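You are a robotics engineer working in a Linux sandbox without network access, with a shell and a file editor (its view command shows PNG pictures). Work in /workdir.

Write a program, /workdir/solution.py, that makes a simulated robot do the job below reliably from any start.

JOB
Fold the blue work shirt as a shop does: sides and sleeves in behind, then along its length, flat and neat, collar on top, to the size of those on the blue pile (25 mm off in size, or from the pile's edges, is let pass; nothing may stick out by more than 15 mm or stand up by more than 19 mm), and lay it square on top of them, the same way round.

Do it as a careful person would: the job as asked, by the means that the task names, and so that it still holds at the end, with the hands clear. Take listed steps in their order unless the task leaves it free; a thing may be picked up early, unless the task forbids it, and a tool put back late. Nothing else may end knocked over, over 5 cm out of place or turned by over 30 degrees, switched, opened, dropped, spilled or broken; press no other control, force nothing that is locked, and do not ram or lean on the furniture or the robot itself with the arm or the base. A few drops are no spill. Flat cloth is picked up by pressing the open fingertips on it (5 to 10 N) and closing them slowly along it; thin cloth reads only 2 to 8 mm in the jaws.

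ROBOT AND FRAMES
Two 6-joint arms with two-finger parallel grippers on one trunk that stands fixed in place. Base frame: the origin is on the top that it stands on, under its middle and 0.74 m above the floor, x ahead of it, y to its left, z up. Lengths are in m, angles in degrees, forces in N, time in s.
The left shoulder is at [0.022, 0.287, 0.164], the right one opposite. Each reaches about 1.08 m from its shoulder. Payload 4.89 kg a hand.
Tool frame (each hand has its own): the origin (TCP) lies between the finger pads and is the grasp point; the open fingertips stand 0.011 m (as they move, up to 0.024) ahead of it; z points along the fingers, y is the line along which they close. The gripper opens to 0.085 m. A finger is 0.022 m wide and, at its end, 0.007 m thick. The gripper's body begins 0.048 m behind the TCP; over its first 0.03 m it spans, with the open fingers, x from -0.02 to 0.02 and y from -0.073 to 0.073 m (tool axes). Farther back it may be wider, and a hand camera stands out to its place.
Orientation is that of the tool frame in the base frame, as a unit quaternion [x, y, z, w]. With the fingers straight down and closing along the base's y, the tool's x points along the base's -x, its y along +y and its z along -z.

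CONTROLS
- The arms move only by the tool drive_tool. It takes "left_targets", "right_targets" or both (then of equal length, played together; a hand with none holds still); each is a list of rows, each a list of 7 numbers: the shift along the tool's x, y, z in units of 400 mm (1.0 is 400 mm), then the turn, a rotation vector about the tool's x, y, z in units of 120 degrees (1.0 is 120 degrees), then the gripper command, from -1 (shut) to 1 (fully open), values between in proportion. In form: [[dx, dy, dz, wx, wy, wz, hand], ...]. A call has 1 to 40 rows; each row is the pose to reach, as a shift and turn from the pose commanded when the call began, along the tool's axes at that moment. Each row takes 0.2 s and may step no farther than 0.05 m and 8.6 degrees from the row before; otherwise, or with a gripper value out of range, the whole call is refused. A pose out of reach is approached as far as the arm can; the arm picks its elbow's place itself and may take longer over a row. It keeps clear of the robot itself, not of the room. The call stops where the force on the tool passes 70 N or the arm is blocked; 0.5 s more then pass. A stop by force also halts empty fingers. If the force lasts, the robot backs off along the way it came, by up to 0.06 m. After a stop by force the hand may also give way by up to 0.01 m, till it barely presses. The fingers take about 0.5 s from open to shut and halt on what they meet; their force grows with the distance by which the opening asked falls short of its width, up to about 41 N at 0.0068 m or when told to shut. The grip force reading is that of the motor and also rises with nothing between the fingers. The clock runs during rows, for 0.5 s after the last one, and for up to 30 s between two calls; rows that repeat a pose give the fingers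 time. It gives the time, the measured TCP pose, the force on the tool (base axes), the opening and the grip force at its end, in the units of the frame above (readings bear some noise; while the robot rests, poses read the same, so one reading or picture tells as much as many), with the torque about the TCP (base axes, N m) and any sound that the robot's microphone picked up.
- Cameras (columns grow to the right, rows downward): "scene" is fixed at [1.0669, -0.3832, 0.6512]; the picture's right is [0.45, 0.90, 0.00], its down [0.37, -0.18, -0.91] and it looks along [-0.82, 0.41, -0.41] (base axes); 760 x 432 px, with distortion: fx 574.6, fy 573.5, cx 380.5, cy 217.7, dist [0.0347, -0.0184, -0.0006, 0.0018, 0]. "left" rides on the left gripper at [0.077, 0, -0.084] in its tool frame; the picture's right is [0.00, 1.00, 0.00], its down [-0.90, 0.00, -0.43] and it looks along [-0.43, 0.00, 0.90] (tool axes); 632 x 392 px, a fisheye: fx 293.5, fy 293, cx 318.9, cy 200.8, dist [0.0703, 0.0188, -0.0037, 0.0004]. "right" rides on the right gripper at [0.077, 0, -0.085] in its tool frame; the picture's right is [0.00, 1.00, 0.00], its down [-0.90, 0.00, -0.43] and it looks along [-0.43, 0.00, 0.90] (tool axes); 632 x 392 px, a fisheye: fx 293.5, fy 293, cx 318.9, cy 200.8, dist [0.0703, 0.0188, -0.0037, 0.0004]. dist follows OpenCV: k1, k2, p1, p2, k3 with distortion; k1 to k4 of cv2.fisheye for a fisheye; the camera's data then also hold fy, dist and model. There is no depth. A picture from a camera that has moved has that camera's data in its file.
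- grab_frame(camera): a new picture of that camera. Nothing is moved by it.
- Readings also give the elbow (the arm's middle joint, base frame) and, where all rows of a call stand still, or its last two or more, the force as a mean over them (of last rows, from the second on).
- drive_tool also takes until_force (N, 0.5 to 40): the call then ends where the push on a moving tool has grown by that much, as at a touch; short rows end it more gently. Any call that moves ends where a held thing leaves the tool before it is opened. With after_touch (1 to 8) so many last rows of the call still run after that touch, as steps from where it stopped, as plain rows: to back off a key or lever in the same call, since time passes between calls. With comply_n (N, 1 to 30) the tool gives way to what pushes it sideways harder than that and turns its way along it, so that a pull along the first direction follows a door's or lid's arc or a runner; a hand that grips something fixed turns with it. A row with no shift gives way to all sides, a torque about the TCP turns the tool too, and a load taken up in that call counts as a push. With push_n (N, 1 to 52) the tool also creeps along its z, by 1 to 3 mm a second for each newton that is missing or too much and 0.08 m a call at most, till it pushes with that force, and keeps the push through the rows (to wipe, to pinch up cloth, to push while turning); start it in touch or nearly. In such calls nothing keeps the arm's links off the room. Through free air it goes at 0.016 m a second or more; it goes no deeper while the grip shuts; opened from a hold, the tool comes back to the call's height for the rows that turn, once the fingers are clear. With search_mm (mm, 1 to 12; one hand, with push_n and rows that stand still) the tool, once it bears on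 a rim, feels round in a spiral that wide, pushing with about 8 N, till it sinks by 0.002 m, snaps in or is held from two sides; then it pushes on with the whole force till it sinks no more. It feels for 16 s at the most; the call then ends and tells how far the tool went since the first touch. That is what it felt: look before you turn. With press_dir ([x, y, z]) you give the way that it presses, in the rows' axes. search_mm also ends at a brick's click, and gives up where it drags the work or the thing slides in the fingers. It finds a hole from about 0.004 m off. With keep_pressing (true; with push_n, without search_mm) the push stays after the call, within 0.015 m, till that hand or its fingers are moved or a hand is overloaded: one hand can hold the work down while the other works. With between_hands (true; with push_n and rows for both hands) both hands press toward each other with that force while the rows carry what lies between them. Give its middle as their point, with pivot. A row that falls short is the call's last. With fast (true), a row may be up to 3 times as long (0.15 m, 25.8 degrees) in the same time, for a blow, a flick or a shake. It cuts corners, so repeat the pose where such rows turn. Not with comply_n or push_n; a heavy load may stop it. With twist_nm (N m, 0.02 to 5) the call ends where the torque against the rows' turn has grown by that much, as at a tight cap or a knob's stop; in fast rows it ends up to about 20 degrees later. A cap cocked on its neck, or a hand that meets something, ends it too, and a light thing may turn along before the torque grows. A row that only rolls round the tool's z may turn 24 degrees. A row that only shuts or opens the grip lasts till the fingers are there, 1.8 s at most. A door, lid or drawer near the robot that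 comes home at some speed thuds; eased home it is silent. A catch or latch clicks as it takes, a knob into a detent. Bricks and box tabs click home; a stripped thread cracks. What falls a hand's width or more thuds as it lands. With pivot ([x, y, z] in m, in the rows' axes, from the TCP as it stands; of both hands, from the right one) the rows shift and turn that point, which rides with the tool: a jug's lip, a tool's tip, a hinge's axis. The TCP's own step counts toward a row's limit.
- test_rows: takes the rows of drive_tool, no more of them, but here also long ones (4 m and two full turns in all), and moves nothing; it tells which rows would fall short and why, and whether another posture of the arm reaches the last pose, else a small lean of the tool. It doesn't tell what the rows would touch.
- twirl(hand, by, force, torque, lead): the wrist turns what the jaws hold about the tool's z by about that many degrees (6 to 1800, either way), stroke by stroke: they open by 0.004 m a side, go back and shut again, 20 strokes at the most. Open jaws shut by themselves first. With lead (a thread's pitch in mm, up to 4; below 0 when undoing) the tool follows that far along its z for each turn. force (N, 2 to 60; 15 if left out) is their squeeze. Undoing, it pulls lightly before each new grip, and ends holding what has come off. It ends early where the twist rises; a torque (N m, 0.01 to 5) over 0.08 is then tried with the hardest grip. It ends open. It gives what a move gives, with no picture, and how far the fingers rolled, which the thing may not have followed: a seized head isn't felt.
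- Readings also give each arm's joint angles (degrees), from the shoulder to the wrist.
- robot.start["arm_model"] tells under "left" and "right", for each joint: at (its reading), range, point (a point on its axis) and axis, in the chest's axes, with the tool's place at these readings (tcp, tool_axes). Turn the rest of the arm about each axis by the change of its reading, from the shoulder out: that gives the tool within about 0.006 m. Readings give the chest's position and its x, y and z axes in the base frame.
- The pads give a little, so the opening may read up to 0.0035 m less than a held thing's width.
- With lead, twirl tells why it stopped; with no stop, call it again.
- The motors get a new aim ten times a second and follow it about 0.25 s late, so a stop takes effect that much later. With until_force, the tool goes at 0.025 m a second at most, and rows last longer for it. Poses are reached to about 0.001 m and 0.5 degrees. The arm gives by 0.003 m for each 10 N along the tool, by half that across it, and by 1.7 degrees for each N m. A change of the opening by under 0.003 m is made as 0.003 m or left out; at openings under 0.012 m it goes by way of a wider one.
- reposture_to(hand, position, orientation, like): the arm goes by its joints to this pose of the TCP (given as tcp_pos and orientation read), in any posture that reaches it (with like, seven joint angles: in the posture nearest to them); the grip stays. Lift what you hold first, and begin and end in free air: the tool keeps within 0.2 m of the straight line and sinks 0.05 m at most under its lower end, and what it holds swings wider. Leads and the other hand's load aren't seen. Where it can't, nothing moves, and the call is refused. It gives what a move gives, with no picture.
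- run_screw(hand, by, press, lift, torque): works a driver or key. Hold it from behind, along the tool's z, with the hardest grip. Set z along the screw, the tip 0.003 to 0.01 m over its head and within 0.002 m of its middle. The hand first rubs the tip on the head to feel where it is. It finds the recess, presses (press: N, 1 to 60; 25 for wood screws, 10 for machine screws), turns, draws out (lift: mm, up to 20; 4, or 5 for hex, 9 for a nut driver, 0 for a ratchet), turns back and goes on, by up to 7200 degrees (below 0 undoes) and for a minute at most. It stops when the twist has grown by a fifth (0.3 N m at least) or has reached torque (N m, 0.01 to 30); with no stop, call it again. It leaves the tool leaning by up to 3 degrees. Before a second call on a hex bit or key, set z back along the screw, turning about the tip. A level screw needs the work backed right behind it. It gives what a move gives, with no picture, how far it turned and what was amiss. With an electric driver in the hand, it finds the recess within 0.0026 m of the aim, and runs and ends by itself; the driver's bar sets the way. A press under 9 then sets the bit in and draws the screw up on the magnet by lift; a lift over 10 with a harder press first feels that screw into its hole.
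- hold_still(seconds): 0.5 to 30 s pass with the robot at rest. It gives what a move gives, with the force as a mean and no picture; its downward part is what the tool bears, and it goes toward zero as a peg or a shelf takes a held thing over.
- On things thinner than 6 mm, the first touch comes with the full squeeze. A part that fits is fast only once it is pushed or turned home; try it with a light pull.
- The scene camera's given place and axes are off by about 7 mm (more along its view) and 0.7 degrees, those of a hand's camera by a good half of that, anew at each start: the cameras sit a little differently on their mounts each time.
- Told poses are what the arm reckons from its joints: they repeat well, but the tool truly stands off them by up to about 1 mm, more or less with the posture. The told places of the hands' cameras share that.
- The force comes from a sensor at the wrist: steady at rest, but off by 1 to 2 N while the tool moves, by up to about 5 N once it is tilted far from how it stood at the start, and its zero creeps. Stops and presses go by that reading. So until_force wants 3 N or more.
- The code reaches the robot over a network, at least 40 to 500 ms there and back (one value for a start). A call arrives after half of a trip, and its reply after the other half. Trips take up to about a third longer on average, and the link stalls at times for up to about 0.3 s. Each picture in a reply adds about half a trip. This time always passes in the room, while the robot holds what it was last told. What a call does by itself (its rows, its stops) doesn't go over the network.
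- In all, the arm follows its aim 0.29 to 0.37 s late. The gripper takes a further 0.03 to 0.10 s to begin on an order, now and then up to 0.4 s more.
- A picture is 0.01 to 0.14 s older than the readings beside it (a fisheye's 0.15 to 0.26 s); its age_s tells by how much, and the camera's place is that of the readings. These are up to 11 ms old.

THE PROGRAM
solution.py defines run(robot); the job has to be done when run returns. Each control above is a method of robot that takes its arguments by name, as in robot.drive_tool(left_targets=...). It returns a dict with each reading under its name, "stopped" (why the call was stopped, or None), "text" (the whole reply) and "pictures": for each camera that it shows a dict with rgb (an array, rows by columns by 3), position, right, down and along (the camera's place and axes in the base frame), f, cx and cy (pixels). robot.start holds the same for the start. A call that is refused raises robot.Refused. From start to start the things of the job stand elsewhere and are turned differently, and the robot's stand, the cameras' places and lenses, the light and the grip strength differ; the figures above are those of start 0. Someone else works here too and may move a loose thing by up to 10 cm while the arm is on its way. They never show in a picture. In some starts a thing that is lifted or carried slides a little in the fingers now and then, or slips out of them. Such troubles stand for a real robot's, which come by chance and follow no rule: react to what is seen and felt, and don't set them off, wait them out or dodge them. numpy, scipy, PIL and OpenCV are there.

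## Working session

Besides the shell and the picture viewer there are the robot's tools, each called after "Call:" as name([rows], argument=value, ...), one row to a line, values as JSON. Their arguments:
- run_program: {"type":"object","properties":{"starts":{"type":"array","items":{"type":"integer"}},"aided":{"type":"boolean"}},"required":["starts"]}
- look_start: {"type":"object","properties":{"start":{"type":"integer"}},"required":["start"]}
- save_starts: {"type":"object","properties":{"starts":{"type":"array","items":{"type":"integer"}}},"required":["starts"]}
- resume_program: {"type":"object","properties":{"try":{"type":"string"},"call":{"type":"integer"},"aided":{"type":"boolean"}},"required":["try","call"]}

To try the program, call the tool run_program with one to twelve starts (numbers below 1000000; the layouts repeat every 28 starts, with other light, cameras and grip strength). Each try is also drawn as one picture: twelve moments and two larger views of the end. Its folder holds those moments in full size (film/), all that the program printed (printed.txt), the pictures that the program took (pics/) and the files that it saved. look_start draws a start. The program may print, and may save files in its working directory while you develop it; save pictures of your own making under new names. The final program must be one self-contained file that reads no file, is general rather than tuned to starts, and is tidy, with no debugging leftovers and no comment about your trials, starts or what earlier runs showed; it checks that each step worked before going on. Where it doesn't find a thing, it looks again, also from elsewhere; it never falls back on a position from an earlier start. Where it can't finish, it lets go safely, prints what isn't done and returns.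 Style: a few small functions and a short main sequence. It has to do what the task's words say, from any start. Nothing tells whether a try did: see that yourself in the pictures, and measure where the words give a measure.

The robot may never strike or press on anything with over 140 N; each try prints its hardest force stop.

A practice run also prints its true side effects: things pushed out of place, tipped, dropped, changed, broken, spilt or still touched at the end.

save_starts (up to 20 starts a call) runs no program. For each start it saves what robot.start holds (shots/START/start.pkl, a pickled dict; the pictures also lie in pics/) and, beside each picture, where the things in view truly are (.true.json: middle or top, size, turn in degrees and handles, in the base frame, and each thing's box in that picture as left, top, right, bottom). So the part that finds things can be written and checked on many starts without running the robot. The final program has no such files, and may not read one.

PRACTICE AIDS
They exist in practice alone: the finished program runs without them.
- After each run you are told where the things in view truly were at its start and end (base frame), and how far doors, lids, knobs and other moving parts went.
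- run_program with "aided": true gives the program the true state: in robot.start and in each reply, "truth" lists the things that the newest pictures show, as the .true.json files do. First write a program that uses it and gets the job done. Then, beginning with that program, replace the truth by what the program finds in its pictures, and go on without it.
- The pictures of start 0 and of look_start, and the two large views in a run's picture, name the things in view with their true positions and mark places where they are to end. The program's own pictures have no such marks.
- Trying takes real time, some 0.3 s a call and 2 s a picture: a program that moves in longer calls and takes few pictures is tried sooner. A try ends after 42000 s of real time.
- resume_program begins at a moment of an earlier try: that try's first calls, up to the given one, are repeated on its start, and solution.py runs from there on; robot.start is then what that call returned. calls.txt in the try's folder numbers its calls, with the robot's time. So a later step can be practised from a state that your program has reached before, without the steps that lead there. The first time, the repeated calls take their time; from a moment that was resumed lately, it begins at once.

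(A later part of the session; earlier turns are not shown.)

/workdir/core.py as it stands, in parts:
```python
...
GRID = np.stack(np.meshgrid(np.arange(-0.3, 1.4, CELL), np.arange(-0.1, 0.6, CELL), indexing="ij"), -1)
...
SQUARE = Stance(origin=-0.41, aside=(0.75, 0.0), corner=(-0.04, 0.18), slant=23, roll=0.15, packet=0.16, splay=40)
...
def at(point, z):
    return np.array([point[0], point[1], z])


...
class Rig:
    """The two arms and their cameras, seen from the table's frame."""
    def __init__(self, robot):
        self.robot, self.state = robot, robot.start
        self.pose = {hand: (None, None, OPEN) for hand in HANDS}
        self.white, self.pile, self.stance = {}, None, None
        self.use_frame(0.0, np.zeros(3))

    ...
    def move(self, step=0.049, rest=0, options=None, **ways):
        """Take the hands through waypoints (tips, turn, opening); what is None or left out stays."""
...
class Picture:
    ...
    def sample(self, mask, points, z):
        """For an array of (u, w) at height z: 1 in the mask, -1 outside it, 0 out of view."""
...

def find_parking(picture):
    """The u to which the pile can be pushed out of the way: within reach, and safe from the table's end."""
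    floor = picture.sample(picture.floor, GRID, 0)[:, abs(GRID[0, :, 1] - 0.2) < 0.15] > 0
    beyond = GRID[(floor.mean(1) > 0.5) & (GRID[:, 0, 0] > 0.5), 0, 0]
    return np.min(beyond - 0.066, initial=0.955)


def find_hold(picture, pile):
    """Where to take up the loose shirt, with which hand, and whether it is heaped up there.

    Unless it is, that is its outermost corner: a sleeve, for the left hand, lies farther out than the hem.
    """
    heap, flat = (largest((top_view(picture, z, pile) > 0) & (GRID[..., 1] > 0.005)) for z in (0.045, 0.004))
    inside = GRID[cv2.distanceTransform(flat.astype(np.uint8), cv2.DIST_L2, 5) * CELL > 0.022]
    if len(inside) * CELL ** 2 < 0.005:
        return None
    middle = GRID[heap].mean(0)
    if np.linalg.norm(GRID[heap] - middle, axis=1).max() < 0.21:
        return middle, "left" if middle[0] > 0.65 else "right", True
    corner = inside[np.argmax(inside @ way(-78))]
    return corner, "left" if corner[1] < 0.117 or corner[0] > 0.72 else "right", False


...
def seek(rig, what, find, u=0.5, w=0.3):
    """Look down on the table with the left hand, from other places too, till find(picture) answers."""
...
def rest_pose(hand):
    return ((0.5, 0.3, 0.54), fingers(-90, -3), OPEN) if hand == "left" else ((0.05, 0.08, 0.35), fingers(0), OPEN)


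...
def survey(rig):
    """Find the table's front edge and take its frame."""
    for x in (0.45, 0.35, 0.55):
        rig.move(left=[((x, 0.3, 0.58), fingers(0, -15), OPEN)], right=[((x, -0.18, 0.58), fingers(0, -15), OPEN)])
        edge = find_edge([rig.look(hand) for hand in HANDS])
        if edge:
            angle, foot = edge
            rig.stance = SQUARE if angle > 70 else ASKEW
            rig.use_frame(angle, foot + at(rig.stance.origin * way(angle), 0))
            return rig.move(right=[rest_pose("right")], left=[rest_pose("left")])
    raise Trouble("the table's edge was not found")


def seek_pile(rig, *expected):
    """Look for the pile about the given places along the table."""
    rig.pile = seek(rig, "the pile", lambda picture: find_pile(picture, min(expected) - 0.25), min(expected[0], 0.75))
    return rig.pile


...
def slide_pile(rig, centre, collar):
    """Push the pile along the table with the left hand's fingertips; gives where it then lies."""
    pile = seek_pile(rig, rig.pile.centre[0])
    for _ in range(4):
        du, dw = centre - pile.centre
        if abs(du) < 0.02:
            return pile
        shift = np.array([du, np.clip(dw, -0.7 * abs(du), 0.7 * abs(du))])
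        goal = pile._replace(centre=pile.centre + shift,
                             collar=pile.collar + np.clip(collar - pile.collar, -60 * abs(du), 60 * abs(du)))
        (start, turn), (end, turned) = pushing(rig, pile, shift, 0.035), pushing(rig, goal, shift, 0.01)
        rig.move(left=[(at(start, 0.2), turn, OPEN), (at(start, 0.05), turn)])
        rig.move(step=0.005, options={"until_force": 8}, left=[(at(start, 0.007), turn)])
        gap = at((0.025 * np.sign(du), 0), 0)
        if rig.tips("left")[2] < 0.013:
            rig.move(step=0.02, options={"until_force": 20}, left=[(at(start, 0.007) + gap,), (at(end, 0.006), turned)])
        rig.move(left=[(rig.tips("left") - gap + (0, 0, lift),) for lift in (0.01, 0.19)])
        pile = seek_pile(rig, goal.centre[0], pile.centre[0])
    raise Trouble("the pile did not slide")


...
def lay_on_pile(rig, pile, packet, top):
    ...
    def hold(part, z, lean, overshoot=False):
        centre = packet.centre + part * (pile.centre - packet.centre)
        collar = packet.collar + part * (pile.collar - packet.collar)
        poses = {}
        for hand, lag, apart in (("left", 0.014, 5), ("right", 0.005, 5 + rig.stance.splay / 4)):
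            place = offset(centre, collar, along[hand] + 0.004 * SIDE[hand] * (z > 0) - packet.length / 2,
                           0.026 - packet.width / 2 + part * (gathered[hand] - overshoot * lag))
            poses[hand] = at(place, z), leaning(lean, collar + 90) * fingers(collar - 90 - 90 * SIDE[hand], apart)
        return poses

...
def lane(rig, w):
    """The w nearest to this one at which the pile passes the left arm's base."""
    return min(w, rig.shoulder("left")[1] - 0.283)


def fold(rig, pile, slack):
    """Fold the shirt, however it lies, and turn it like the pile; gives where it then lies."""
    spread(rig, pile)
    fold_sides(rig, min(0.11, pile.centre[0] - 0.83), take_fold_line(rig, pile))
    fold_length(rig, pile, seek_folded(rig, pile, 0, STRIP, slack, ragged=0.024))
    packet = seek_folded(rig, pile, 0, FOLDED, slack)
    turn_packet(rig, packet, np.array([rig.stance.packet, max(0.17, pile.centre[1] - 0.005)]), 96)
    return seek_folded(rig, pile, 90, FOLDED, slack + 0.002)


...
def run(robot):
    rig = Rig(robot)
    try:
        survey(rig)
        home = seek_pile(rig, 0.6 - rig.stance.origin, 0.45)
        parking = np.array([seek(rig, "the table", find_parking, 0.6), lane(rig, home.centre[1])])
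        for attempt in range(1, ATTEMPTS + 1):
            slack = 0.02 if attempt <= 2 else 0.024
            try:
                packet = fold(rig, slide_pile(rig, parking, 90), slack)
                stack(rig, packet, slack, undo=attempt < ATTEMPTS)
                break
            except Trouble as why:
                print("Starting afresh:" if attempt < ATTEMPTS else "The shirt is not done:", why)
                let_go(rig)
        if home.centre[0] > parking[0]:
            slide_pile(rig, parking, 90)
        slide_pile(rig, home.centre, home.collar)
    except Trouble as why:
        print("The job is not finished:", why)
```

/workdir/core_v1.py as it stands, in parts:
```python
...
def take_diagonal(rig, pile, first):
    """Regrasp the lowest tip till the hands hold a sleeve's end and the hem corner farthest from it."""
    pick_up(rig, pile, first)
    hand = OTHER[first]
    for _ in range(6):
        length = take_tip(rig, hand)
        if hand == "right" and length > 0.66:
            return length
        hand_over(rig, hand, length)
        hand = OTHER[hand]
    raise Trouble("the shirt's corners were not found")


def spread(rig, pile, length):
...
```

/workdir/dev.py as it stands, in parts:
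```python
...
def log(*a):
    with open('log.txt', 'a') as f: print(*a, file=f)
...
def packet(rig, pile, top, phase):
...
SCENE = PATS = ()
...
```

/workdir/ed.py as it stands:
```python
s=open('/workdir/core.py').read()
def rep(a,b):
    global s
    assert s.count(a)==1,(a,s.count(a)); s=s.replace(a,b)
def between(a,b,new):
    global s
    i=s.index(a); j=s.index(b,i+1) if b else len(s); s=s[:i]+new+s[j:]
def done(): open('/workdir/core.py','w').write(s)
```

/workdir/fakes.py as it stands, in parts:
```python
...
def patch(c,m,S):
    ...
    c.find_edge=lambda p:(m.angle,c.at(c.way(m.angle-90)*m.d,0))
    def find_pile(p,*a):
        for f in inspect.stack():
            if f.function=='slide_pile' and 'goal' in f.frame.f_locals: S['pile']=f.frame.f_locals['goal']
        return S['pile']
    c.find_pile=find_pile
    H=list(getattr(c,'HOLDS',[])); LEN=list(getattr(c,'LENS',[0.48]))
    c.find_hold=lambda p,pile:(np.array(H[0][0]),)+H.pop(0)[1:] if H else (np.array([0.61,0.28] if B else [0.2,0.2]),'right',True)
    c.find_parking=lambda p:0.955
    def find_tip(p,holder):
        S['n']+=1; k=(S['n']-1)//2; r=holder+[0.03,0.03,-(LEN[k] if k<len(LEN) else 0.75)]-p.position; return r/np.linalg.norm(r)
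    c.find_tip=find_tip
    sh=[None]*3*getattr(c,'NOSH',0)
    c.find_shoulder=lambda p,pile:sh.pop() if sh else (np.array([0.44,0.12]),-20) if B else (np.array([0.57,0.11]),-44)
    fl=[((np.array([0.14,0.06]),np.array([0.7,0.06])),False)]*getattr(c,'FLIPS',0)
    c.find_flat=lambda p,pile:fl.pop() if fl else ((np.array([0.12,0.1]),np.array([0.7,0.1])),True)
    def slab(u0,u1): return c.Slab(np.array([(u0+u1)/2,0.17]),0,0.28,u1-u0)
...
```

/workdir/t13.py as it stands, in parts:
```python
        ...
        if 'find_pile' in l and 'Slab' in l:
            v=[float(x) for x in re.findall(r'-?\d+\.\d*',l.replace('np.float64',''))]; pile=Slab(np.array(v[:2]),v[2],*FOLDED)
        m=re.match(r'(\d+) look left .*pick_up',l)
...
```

Call:
run_program(starts=[5,12,22,10,33], aided=true)

```text
start 5: the program ran to its end; ended at 121 s after 52 calls; force stops 0; side effects: none; picture: runs/029_start5/film.png
truly, at the start (base frame, m): blue work shirt middle [0.217, 0.201, 0.045], its own corners (two of the hem, then the upper outer ends) [[0.213, 0.189, 0.055], [0.303, 0.193, 0.002], [0.236, 0.181, 0.001], [0.243, 0.324, 0.001]], the middle of its top edge [0.23, 0.237, 0.004], 13% lying open; folded blue work shirt middle [0.259, 0.667, 0.029], turned 89.0 degrees; folded blue work shirt middle [0.254, 0.677, 0.009], turned 87.0 degrees
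truly, at the end (base frame, m): blue work shirt middle [0.217, 0.201, 0.045], its own corners (two of the hem, then the upper outer ends) [[0.213, 0.189, 0.055], [0.303, 0.193, 0.002], [0.236, 0.181, 0.001], [0.243, 0.324, 0.001]], the middle of its top edge [0.23, 0.237, 0.004], 13% lying open

start 12: the program ran to its end; ended at 108 s after 46 calls; force stops 0; side effects: none; picture: runs/029_start12/film.png
truly, at the start (base frame, m): blue work shirt middle [0.286, 0.141, 0.045], its own corners (two of the hem, then the upper outer ends) [[0.286, 0.13, 0.055], [0.371, 0.16, 0.001], [0.31, 0.129, 0.001], [0.275, 0.267, 0.001]], the middle of its top edge [0.287, 0.18, 0.004], 13% lying open; folded blue work shirt middle [0.291, 0.659, 0.029], turned 91.0 degrees; folded blue work shirt middle [0.284, 0.666, 0.009], turned 89.0 degrees
truly, at the end (base frame, m): blue work shirt middle [0.286, 0.141, 0.045], its own corners (two of the hem, then the upper outer ends) [[0.286, 0.13, 0.055], [0.371, 0.16, 0.002], [0.31, 0.129, 0.001], [0.275, 0.267, 0.001]], the middle of its top edge [0.287, 0.18, 0.004], 13% lying open

start 22: the program ran to its end; ended at 96 s after 30 calls; force stops 0; side effects: none; picture: runs/029_start22/film.png
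truly, at the start (base frame, m): blue work shirt middle [0.206, -0.061, 0.045], its own corners (two of the hem, then the upper outer ends) [[0.197, -0.068, 0.055], [0.277, -0.11, 0.002], [0.213, -0.087, 0.001], [0.29, 0.033, 0.001]], the middle of its top edge [0.236, -0.035, 0.004], 13% lying open; folded blue work shirt middle [0.442, 0.207, 0.029], turned 43.0 degrees; folded blue work shirt middle [0.446, 0.218, 0.009], turned 41.0 degrees
truly, at the end (base frame, m): blue work shirt middle [0.206, -0.061, 0.045], its own corners (two of the hem, then the upper outer ends) [[0.197, -0.068, 0.055], [0.277, -0.11, 0.002], [0.213, -0.087, 0.001], [0.29, 0.033, 0.001]], the middle of its top edge [0.236, -0.035, 0.004], 13% lying open

start 10: the program ran to its end; ended at 89 s after 30 calls; force stops 0; side effects: none; picture: runs/029_start10/film.png
truly, at the start (base frame, m): blue work shirt middle [0.251, -0.076, 0.045], its own corners (two of the hem, then the upper outer ends) [[0.241, -0.083, 0.055], [0.317, -0.132, 0.002], [0.255, -0.102, 0.001], [0.343, 0.009, 0.001]], the middle of its top edge [0.282, -0.054, 0.004], 13% lying open; folded blue work shirt middle [0.505, 0.28, 0.029], turned 39.0 degrees; folded blue work shirt middle [0.512, 0.292, 0.009], turned 36.0 degrees
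truly, at the end (base frame, m): blue work shirt middle [0.251, -0.076, 0.045], its own corners (two of the hem, then the upper outer ends) [[0.241, -0.083, 0.055], [0.317, -0.132, 0.002], [0.255, -0.102, 0.001], [0.343, 0.009, 0.001]], the middle of its top edge [0.282, -0.054, 0.004], 13% lying open

start 33: the program ran to its end; ended at 124 s after 46 calls; force stops 0; side effects: none; picture: runs/029_start33/film.png
truly, at the start (base frame, m): blue work shirt middle [0.217, 0.201, 0.045], its own corners (two of the hem, then the upper outer ends) [[0.213, 0.189, 0.055], [0.303, 0.193, 0.002], [0.236, 0.181, 0.001], [0.243, 0.324, 0.001]], the middle of its top edge [0.23, 0.237, 0.004], 13% lying open; folded blue work shirt middle [0.259, 0.667, 0.029], turned 89.0 degrees; folded blue work shirt middle [0.254, 0.677, 0.009], turned 87.0 degrees
truly, at the end (base frame, m): blue work shirt middle [0.217, 0.2, 0.045], its own corners (two of the hem, then the upper outer ends) [[0.213, 0.189, 0.055], [0.303, 0.193, 0.002], [0.236, 0.181, 0.001], [0.242, 0.32, 0.001]], the middle of its top edge [0.23, 0.237, 0.004], 13% lying open
```

```bash
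cd /workdir && for d in runs/029*; do echo $d; grep -E "find_pile|stopped|Error|untangle" $d/log.txt | sed 's/np.float64//; s/, width.*//; s/Slab(centre=array//' | cut -c1-200; done
```

```text
runs/029_start10
    find_pile ([0.556, 0.242]), collar=(83.5)
    find_pile ([0.553, 0.242]), collar=(83.5)
    find_pile ([0.951, 0.237]), collar=(90.0)
18 _run>untangle t 45.6 wall 53 | l [0.603, 0.167, 0.456] w0.0853 F[2.5, 3.6, -0.4] | r [0.051, 0.081, 0.362] w0.0853 F[-0.1, 0.3, 0.3] 
19 _run>untangle t 48.9 wall 55 | l [0.8, 0.25, 0.461] w0.0853 F[0.6, 0.9, -0.1] | r [0.051, 0.081, 0.362] w0.0853 F[-0.1, 0.1, 0.4] 
21 _run>untangle t 53.8 wall 58 | l [0.8, 0.25, 0.461] w0.0853 F[0.4, 1.7, -0.3] | r [0.334, -0.103, 0.455] w0.0853 F[0.8, 2.5, 2.8] 
22 _run>untangle t 56.9 wall 61 | l [0.8, 0.25, 0.461] w0.0853 F[0.6, 1.2, -0.3] | r [0.0, 0.02, 0.361] w0.0853 F[0.4, 0.1, 0.6] 
    find_pile ([0.951, 0.237]), collar=(90.0)
    find_pile ([0.554, 0.245]), collar=(84.5)
runs/029_start12
    find_pile ([1.071, 0.252]), collar=(90.0)
    find_pile ([1.071, 0.252]), collar=(90.0)
    find_pile ([0.947, 0.21 ]), collar=(93.0)
    find_pile ([0.947, 0.21 ]), collar=(93.0)
    find_pile ([0.869, 0.195]), collar=(92.5)
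    find_pile ([0.873, 0.192]), collar=(93.5)
    find_pile ([0.955, 0.207]), collar=(91.0)
34 _run>untangle t 76.5 wall 91 | l [0.671, -0.047, 0.456] w0.0853 F[1.6, -3.7, 0.9] | r [0.049, 0.079, 0.362] w0.0853 F[0.2, -0.4, 1.0] 
35 _run>untangle t 80.8 wall 94 | l [0.75, 0.0, 0.462] w0.0853 F[-0.3, -0.5, -0.8] | r [0.049, 0.079, 0.362] w0.0853 F[0.3, -0.5, 1.0] 
37 _run>untangle t 84.7 wall 97 | l [0.75, 0.0, 0.461] w0.0853 F[-0.5, -0.9, -0.4] | r [0.289, -0.046, 0.456] w0.0853 F[2.7, 1.5, -0.2] 
38 _run>untangle t 87.1 wall 99 | l [0.75, -0.0, 0.461] w0.0853 F[-0.2, -0.9, -0.1] | r [0.0, 0.021, 0.36] w0.0853 F[0.6, -0.4, 1.5] 
    find_pile ([0.955, 0.207]), collar=(91.0)
    find_pile ([1.071, 0.246]), collar=(90.0)
runs/029_start22
    find_pile ([0.463, 0.23 ]), collar=(87.5)
    find_pile ([0.461, 0.23 ]), collar=(89.0)
    find_pile ([0.939, 0.237]), collar=(90.0)
18 _run>untangle t 49.6 wall 58 | l [0.6, 0.156, 0.456] w0.0851 F[1.9, 2.2, 0.6] | r [0.05, 0.08, 0.361] w0.0851 F[-0.1, 0.4, 0.4] 
19 _run>untangle t 52.9 wall 60 | l [0.8, 0.25, 0.461] w0.0851 F[-0.2, 0.2, -0.2] | r [0.05, 0.08, 0.361] w0.0851 F[-0.0, -0.1, 0.4] 
21 _run>untangle t 57.8 wall 64 | l [0.8, 0.25, 0.461] w0.0851 F[-0.1, 0.3, -0.4] | r [0.328, -0.112, 0.456] w0.0851 F[-1.3, -0.2, 0.6] 
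22 _run>untangle t 61.0 wall 66 | l [0.8, 0.25, 0.461] w0.0851 F[-0.1, 0.6, -0.7] | r [0.0, 0.02, 0.361] w0.0851 F[0.3, -0.0, 0.7] 
    find_pile ([0.939, 0.237]), collar=(90.0)
    find_pile ([0.465, 0.231]), collar=(90.0)
runs/029_start33
    find_pile ([1.07 , 0.233]), collar=(89.0)
    find_pile ([1.073, 0.233]), collar=(89.0)
    find_pile ([0.941, 0.153]), collar=(92.5)
    find_pile ([0.941, 0.153]), collar=(92.5)
    find_pile ([0.864, 0.144]), collar=(93.5)
    find_pile ([0.864, 0.144]), collar=(93.5)
    find_pile ([0.948, 0.156]), collar=(90.0)
34 _run>untangle t 87.4 wall 149 | l [0.671, -0.094, 0.455] w0.0852 F[0.7, -1.5, -0.4] | r [0.049, 0.08, 0.362] w0.0852 F[-0.1, 0.8, 0.7] 
35 _run>untangle t 92.0 wall 152 | l [0.75, 0.0, 0.461] w0.0852 F[-0.1, 0.1, -0.6] | r [0.049, 0.08, 0.362] w0.0852 F[-0.4, 0.9, 0.6] 
37 _run>untangle t 96.7 wall 155 | l [0.75, -0.0, 0.461] w0.0852 F[-0.4, 0.4, -0.7] | r [0.29, -0.093, 0.457] w0.0852 F[-0.8, 2.9, 2.4] 
38 _run>untangle t 99.3 wall 156 | l [0.75, -0.0, 0.461] w0.0852 F[-0.5, -0.0, -0.4] | r [0.0, 0.02, 0.361] w0.0852 F[0.3, 0.7, -0.1] 
    find_pile ([0.948, 0.156]), collar=(90.5)
    find_pile ([1.062, 0.207]), collar=(89.5)
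runs/029_start5
    find_pile ([1.083, 0.237]), collar=(89.5)
    find_pile ([1.082, 0.236]), collar=(88.0)
    find_pile ([0.953, 0.17 ]), collar=(89.0)
    find_pile ([0.953, 0.17 ]), collar=(89.0)
21 _run>slide_pile t 45.9 wall 48 | l [1.067, 0.182, 0.019] w0.086 F[4.5, -2.2, 1.2] | r [0.049, 0.081, 0.362] w0.0853 F[0.0, 0.1, 1.0] stopped in row 5 (left hand): the force on the tool changed by a
    find_pile ([0.906, 0.163]), collar=(81.5)
27 _run>slide_pile t 60.2 wall 79 | l [1.053, 0.156, 0.019] w0.0857 F[3.6, -2.3, -0.5] | r [0.049, 0.081, 0.362] w0.0853 F[0.0, 0.3, 0.9] stopped in row 4 (left hand): the force on the tool changed by
    find_pile ([0.895, 0.16 ]), collar=(78.5)
    find_pile ([0.897, 0.16 ]), collar=(77.5)
    find_pile ([0.957, 0.133]), collar=(74.0)
40 _run>untangle t 88.9 wall 183 | l [0.67, -0.089, 0.455] w0.0853 F[-0.3, 0.7, -2.4] | r [0.049, 0.081, 0.362] w0.0853 F[0.4, 0.4, 0.9] 
41 _run>untangle t 93.3 wall 185 | l [0.75, 0.0, 0.462] w0.0853 F[-0.1, -0.1, 0.3] | r [0.049, 0.081, 0.362] w0.0853 F[0.2, 0.6, 0.7] 
43 _run>untangle t 97.2 wall 188 | l [0.75, 0.0, 0.461] w0.0853 F[0.7, -0.1, -0.1] | r [0.289, -0.087, 0.455] w0.0853 F[-1.7, 0.5, -0.6] 
44 _run>untangle t 99.5 wall 190 | l [0.75, 0.0, 0.461] w0.0853 F[0.3, -0.0, -0.2] | r [-0.0, 0.02, 0.361] w0.0853 F[0.3, -0.0, 0.2] 
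    find_pile ([0.957, 0.133]), collar=(74.0)
    find_pile ([1.085, 0.178]), collar=(76.5)
```

```bash
cd /workdir && cat > e.py <<'E'
from ed import *
rep('self.white, self.pile, self.stance = {}, None, None','self.white, self.stance, self.pile, self.table_end = {}, None, None, None')
between('def find_parking','def find_hold','''def find_table_end(picture):
    """The u at which the table ends on the left, or the last that is looked at."""
    floor = picture.sample(picture.floor, GRID, 0)[:, abs(GRID[0, :, 1] - 0.2) < 0.15] > 0
    return np.min(GRID[(floor.mean(1) > 0.5) & (GRID[:, 0, 0] > 0.5), 0, 0], initial=GRID[-1, 0, 0])


''')
between('    for _ in range(4):\n        du, dw','        goal = pile._replace','''    for _ in range(6):
        du, dw = centre - pile.centre
        if abs(du) < 0.02 and abs(dw) < 0.015:
            return pile
        if abs(du) < 0.02:  # it can be steered inward or outward only on a way along u, so go there and back
            room = min(rig.table_end - 0.07, 0.96 - rig.stance.origin) - pile.centre[0]
            du, dw = (0.08 if room > 0.08 else -0.08), dw / 4
        shift = np.array([du, np.clip(dw, -0.6 * abs(du), 0.6 * abs(du))])
''')
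rep('''        parking = np.array([seek(rig, "the table", find_parking, 0.6), lane(rig, home.centre[1])])
''','''        parking = np.array([min(0.955, rig.table_end - 0.066), lane(rig, home.centre[1])])
''')
rep('''            return rig.move(right=[rest_pose("right")], left=[rest_pose("left")])
''','''            rig.move(right=[rest_pose("right")], left=[rest_pose("left")])
            rig.table_end = seek(rig, "the table", find_table_end, 0.6)
            return
''')
rep('"""Find the table\'s front edge and take its frame."""','"""Find the table\'s front edge, take its frame, and find its left end."""')
rep('- 0.283)','- 0.3)')
rep('max(0.17, pile','max(0.163, pile')
rep('centre = packet.centre + part * (pile.centre - packet.centre)','centre = packet.centre + (pile.centre - packet.centre) * (part, min(1, part / 0.15))')
done()
E
python e.py; sed -i 's/c.find_parking=lambda p:0.955/c.find_table_end=lambda p:1.4/' fakes.py; python mock.py 5 12 3 | cut -c1-170
cat > x3.py <<'E'

def _run(robot):
    rig = Rig(robot); survey(rig)
    home = seek_pile(rig, 0.6 - rig.stance.origin, 0.45)
    parking = np.array([min(0.955, rig.table_end - 0.066), lane(rig, home.centre[1])]); log('parking', parking)
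    pile = slide_pile(rig, parking, 90)
    if rig.stance is SQUARE: slide_pile(rig, parking - (0.085, 0), 90); slide_pile(rig, parking, 90)
    slide_pile(rig, home.centre, home.collar)
COMMON = dict(SCENE=())
LANES = {}
E
cat core.py dev.py x3.py > solution.py; python -c "import solution"
```

```text
NEAR slide_pile:550>call:110 {'own left upper-w2': (0.016, 7)} of 7
NEAR fold:814>spread:674>take_diagonal:648>pick_up:586>call:110 {'arms ujoint-fingers': (0.016, 5)} of 5
NEAR fold:814>spread:674>take_diagonal:648>pick_up:590>call:110 {'arms ujoint-fingers': (0.016, 1)} of 4
NEAR fold:814>spread:681>lay_out:688>carry:490>follow:479>call:110 {'own right ujoint-fingers': (0.01, 21)} of 23
NEAR fold:814>spread:681>lay_out:689>release:469>call:110 {'own right ujoint-fingers': (0.016, 3)} of 23
start 5 calls 101 time 325 {'survey>call': 5, 'survey>seek': 2, 'seek_pile>seek': 2, 'slide_pile>seek_pile': 29, 'slide_pile>call': 80, 'fold>spread': 68, 'fold>take_fold
start 12 calls 81 time 267 {'survey>call': 6, 'survey>seek': 2, 'seek_pile>seek': 2, 'slide_pile>seek_pile': 14, 'slide_pile>call': 36, 'fold>spread': 68, 'fold>take_fold
start 3 calls 74 time 242 {'survey>call': 5, 'survey>seek': 2, 'seek_pile>seek': 1, 'slide_pile>seek_pile': 9, 'slide_pile>call': 23, 'fold>spread': 65, 'fold>take_fold_l
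```

Call:
run_program(starts=[5,12,33,40,61,89], aided=true)

```text
start 5: the program ran to its end; ended at 187 s after 77 calls; force stops 0; side effects: none; picture: runs/030_start5/film.png
truly, at the start (base frame, m): blue work shirt middle [0.217, 0.201, 0.045], its own corners (two of the hem, then the upper outer ends) [[0.213, 0.189, 0.055], [0.303, 0.193, 0.002], [0.236, 0.181, 0.001], [0.243, 0.324, 0.001]], the middle of its top edge [0.23, 0.237, 0.004], 13% lying open; folded blue work shirt middle [0.259, 0.667, 0.029], turned 89.0 degrees; folded blue work shirt middle [0.254, 0.677, 0.009], turned 87.0 degrees
truly, at the end (base frame, m): blue work shirt middle [0.217, 0.2, 0.045], its own corners (two of the hem, then the upper outer ends) [[0.213, 0.189, 0.055], [0.303, 0.193, 0.002], [0.236, 0.181, 0.001], [0.244, 0.317, 0.001]], the middle of its top edge [0.23, 0.237, 0.004], 13% lying open

start 12: the program ran to its end; ended at 127 s after 52 calls; force stops 0; side effects: none; picture: runs/030_start12/film.png
truly, at the start (base frame, m): blue work shirt middle [0.286, 0.141, 0.045], its own corners (two of the hem, then the upper outer ends) [[0.286, 0.13, 0.055], [0.371, 0.16, 0.001], [0.31, 0.129, 0.001], [0.275, 0.267, 0.001]], the middle of its top edge [0.287, 0.18, 0.004], 13% lying open; folded blue work shirt middle [0.291, 0.659, 0.029], turned 91.0 degrees; folded blue work shirt middle [0.284, 0.666, 0.009], turned 89.0 degrees
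truly, at the end (base frame, m): blue work shirt middle [0.286, 0.141, 0.045], its own corners (two of the hem, then the upper outer ends) [[0.286, 0.13, 0.055], [0.371, 0.16, 0.002], [0.31, 0.129, 0.001], [0.275, 0.267, 0.001]], the middle of its top edge [0.287, 0.18, 0.004], 13% lying open

start 33: the program ran to its end; ended at 208 s after 74 calls; force stops 0; side effects: none; picture: runs/030_start33/film.png
truly, at the start (base frame, m): blue work shirt middle [0.217, 0.201, 0.045], its own corners (two of the hem, then the upper outer ends) [[0.213, 0.189, 0.055], [0.303, 0.193, 0.002], [0.236, 0.181, 0.001], [0.243, 0.324, 0.001]], the middle of its top edge [0.23, 0.237, 0.004], 13% lying open; folded blue work shirt middle [0.259, 0.667, 0.029], turned 89.0 degrees; folded blue work shirt middle [0.254, 0.677, 0.009], turned 87.0 degrees
truly, at the end (base frame, m): blue work shirt middle [0.217, 0.2, 0.045], its own corners (two of the hem, then the upper outer ends) [[0.213, 0.189, 0.055], [0.303, 0.193, 0.002], [0.236, 0.181, 0.001], [0.242, 0.316, 0.001]], the middle of its top edge [0.23, 0.237, 0.004], 13% lying open

start 40: the program ran to its end; ended at 124 s after 52 calls; force stops 0; side effects: none; picture: runs/030_start40/film.png
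truly, at the start (base frame, m): blue work shirt middle [0.286, 0.141, 0.045], its own corners (two of the hem, then the upper outer ends) [[0.286, 0.13, 0.055], [0.371, 0.16, 0.001], [0.31, 0.129, 0.001], [0.275, 0.267, 0.001]], the middle of its top edge [0.287, 0.18, 0.004], 13% lying open; folded blue work shirt middle [0.291, 0.659, 0.029], turned 91.0 degrees; folded blue work shirt middle [0.284, 0.666, 0.009], turned 89.0 degrees
truly, at the end (base frame, m): blue work shirt middle [0.286, 0.141, 0.045], its own corners (two of the hem, then the upper outer ends) [[0.286, 0.13, 0.055], [0.371, 0.16, 0.002], [0.31, 0.129, 0.001], [0.275, 0.267, 0.001]], the middle of its top edge [0.287, 0.18, 0.004], 13% lying open

start 61: the program ran to its end; ended at 188 s after 77 calls; force stops 0; side effects: none; picture: runs/030_start61/film.png
truly, at the start (base frame, m): blue work shirt middle [0.217, 0.201, 0.045], its own corners (two of the hem, then the upper outer ends) [[0.213, 0.189, 0.055], [0.303, 0.193, 0.002], [0.236, 0.182, 0.001], [0.243, 0.324, 0.001]], the middle of its top edge [0.23, 0.237, 0.004], 13% lying open; folded blue work shirt middle [0.259, 0.667, 0.029], turned 89.0 degrees; folded blue work shirt middle [0.253, 0.677, 0.009], turned 87.0 degrees
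truly, at the end (base frame, m): blue work shirt middle [0.22, 0.205, 0.042], its own corners (two of the hem, then the upper outer ends) [[0.215, 0.192, 0.055], [0.303, 0.198, 0.001], [0.236, 0.182, 0.001], [0.243, 0.319, 0.001]], the middle of its top edge [0.23, 0.237, 0.004], 13% lying open

start 89: the program ran to its end; ended at 224 s after 87 calls; force stops 0; side effects: none; picture: runs/030_start89/film.png
truly, at the start (base frame, m): blue work shirt middle [0.217, 0.201, 0.045], its own corners (two of the hem, then the upper outer ends) [[0.213, 0.189, 0.055], [0.303, 0.193, 0.002], [0.236, 0.181, 0.001], [0.243, 0.324, 0.001]], the middle of its top edge [0.23, 0.237, 0.004], 13% lying open; folded blue work shirt middle [0.259, 0.667, 0.029], turned 89.0 degrees; folded blue work shirt middle [0.254, 0.677, 0.009], turned 87.0 degrees
truly, at the end (base frame, m): blue work shirt middle [0.224, 0.226, 0.038], its own corners (two of the hem, then the upper outer ends) [[0.264, 0.247, 0.029], [0.305, 0.232, 0.001], [0.236, 0.182, 0.001], [0.234, 0.342, 0.002]], the middle of its top edge [0.23, 0.238, 0.004], 15% lying open
```

```bash
cd /workdir && for d in runs/030*; do echo $d; grep -E "find_pile|stopped|Error|parking|table_end" $d/log.txt | sed 's/np.float64//; s/, width.*//; s/.*Slab(centre=array//; s/collar=//' | cut -c1-200 | uniq | tr '\n' ' '; echo; done
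```

```text
runs/030_start12
    find_table_end 1.3980000000000015 ([1.071, 0.252]), (90.0) parking [0.955      0.18354108] ([1.071, 0.252]), (90.0) ([0.95 , 0.201]), (92.5) ([1.032, 0.204]), (90.0) ([0.953, 0.183]), (92.0) ([0.954, 0.183]), (90.5) ([0.869, 0.183]), (92.5) ([0.869, 0.18 ]), (92.5) ([0.954, 0.189]), (90.0) ([0.954, 0.189]), (90.5) ([1.069, 0.24 ]), (91.0) 
runs/030_start33
    find_table_end 1.3980000000000015 ([1.071, 0.234]), (89.5) parking [0.955     0.1363418] ([1.073, 0.233]), (89.0) ([0.948, 0.171]), (90.0) ([1.016, 0.161]), (89.0) ([0.948, 0.141]), (90.0) ([0.861, 0.138]), (90.0) ([0.864, 0.138]), (90.0) ([0.946, 0.134]), (87.5) ([1.066, 0.185]), (87.5) ([1.064, 0.182]), (89.0) ([1.136, 0.191]), (89.0) ([1.062, 0.222]), (90.0) 
runs/030_start40
    find_table_end 1.3980000000000015 ([1.066, 0.252]), (91.0) parking [0.955      0.18697466] ([1.064, 0.252]), (92.0) ([0.941, 0.201]), (93.0) ([0.944, 0.201]), (93.0) ([0.857, 0.183]), (93.0) ([0.86 , 0.183]), (92.5) ([0.948, 0.189]), (90.0) ([0.948, 0.186]), (90.0) ([1.059, 0.231]), (90.5) ([1.131, 0.237]), (90.5) ([1.055, 0.246]), (92.5) 
runs/030_start5
    find_table_end 1.3980000000000015 ([1.082, 0.236]), (88.0) parking [0.955      0.14178779] ([1.082, 0.236]), (88.0) ([0.953, 0.173]), (89.0) ([1.028, 0.161]), (88.0) ([0.954, 0.147]), (89.5) ([0.866, 0.146]), (89.0) ([0.867, 0.144]), (89.5) ([0.956, 0.143]), (89.0) ([0.956, 0.14 ]), (89.0) ([1.084, 0.2  ]), (86.5) ([1.084, 0.2  ]), (87.0) ([1.084, 0.2  ]), (86.5) 
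runs/030_start61
    find_table_end 1.3980000000000015 ([1.076, 0.236]), (88.0) parking [0.955      0.14058088] ([1.074, 0.237]), (89.5) ([0.95, 0.17]), (89.0) ([1.022, 0.161]), (89.0) ([0.947, 0.146]), (89.0) ([0.947, 0.143]), (89.0) ([0.861, 0.144]), (89.5) ([0.863, 0.143]), (89.0) ([0.95 , 0.137]), (89.0) ([1.069, 0.188]), (87.5) ([1.069, 0.191]), (87.5) ([1.069, 0.188]), (87.5) 
runs/030_start89
    find_table_end 1.3980000000000015 ([1.065, 0.237]), (90.0) parking [0.955      0.13257778] ([1.065, 0.237]), (90.0) 12 _run>slide_pile t 21.0 wall 19 | l [1.242, 0.319, 0.022] w0.0852 F[0.3, 0.6, 0.8] | r [0.05, 0.08, 0.361] w0.0852 F[0.7, -0.5, 0.1] stopped in row 9 (left hand): the force on the tool changed by as 13 _run>slide_pile t 25.9 wall 27 | l [1.165, 0.289, 0.024] w0.0856 F[0.5, 0.4, 0.5] | r [0.05, 0.08, 0.361] w0.0852 F[0.6, -0.5, 0.4] stopped in row 7 (left hand): the force on the tool changed by as ([0.996, 0.213]), (90.0) ([0.943, 0.17 ]), (87.5) ([1.003, 0.158]), (87.5) ([0.938, 0.14 ]), (88.0) ([0.94, 0.14]), (87.5) ([0.857, 0.146]), (89.0) ([0.946, 0.125]), (87.5) ([1.055, 0.173]), (89.0) ([1.123, 0.188]), (87.0) ([1.056, 0.216]), (90.0) 72 _run>slide_pile t 189.4 wall 375 | l [0.871, 0.206, 0.021] w0.0852 F[1.0, 0.3, 1.2] | r [0.05, 0.08, 0.361] w0.0852 F[-0.0, -0.3, 0.5] stopped in row 9 (left hand): the force on the tool changed by ([1.056, 0.216]), (90.0) 78 _run>slide_pile t 203.9 wall 412 | l [0.873, 0.205, 0.021] w0.0852 F[1.5, 0.6, -0.6] | r [0.05, 0.08, 0.361] w0.0852 F[-0.0, -0.3, 0.2] stopped in row 9 (left hand): the force on the tool changed b ([1.056, 0.216]), (90.0) 84 _run>slide_pile t 218.4 wall 449 | l [0.872, 0.206, 0.021] w0.0852 F[1.3, 0.7, 1.3] | r [0.05, 0.08, 0.361] w0.0852 F[-0.0, -0.3, -0.1] stopped in row 9 (left hand): the force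 on the tool changed b ([1.056, 0.216]), (90.0) 
```

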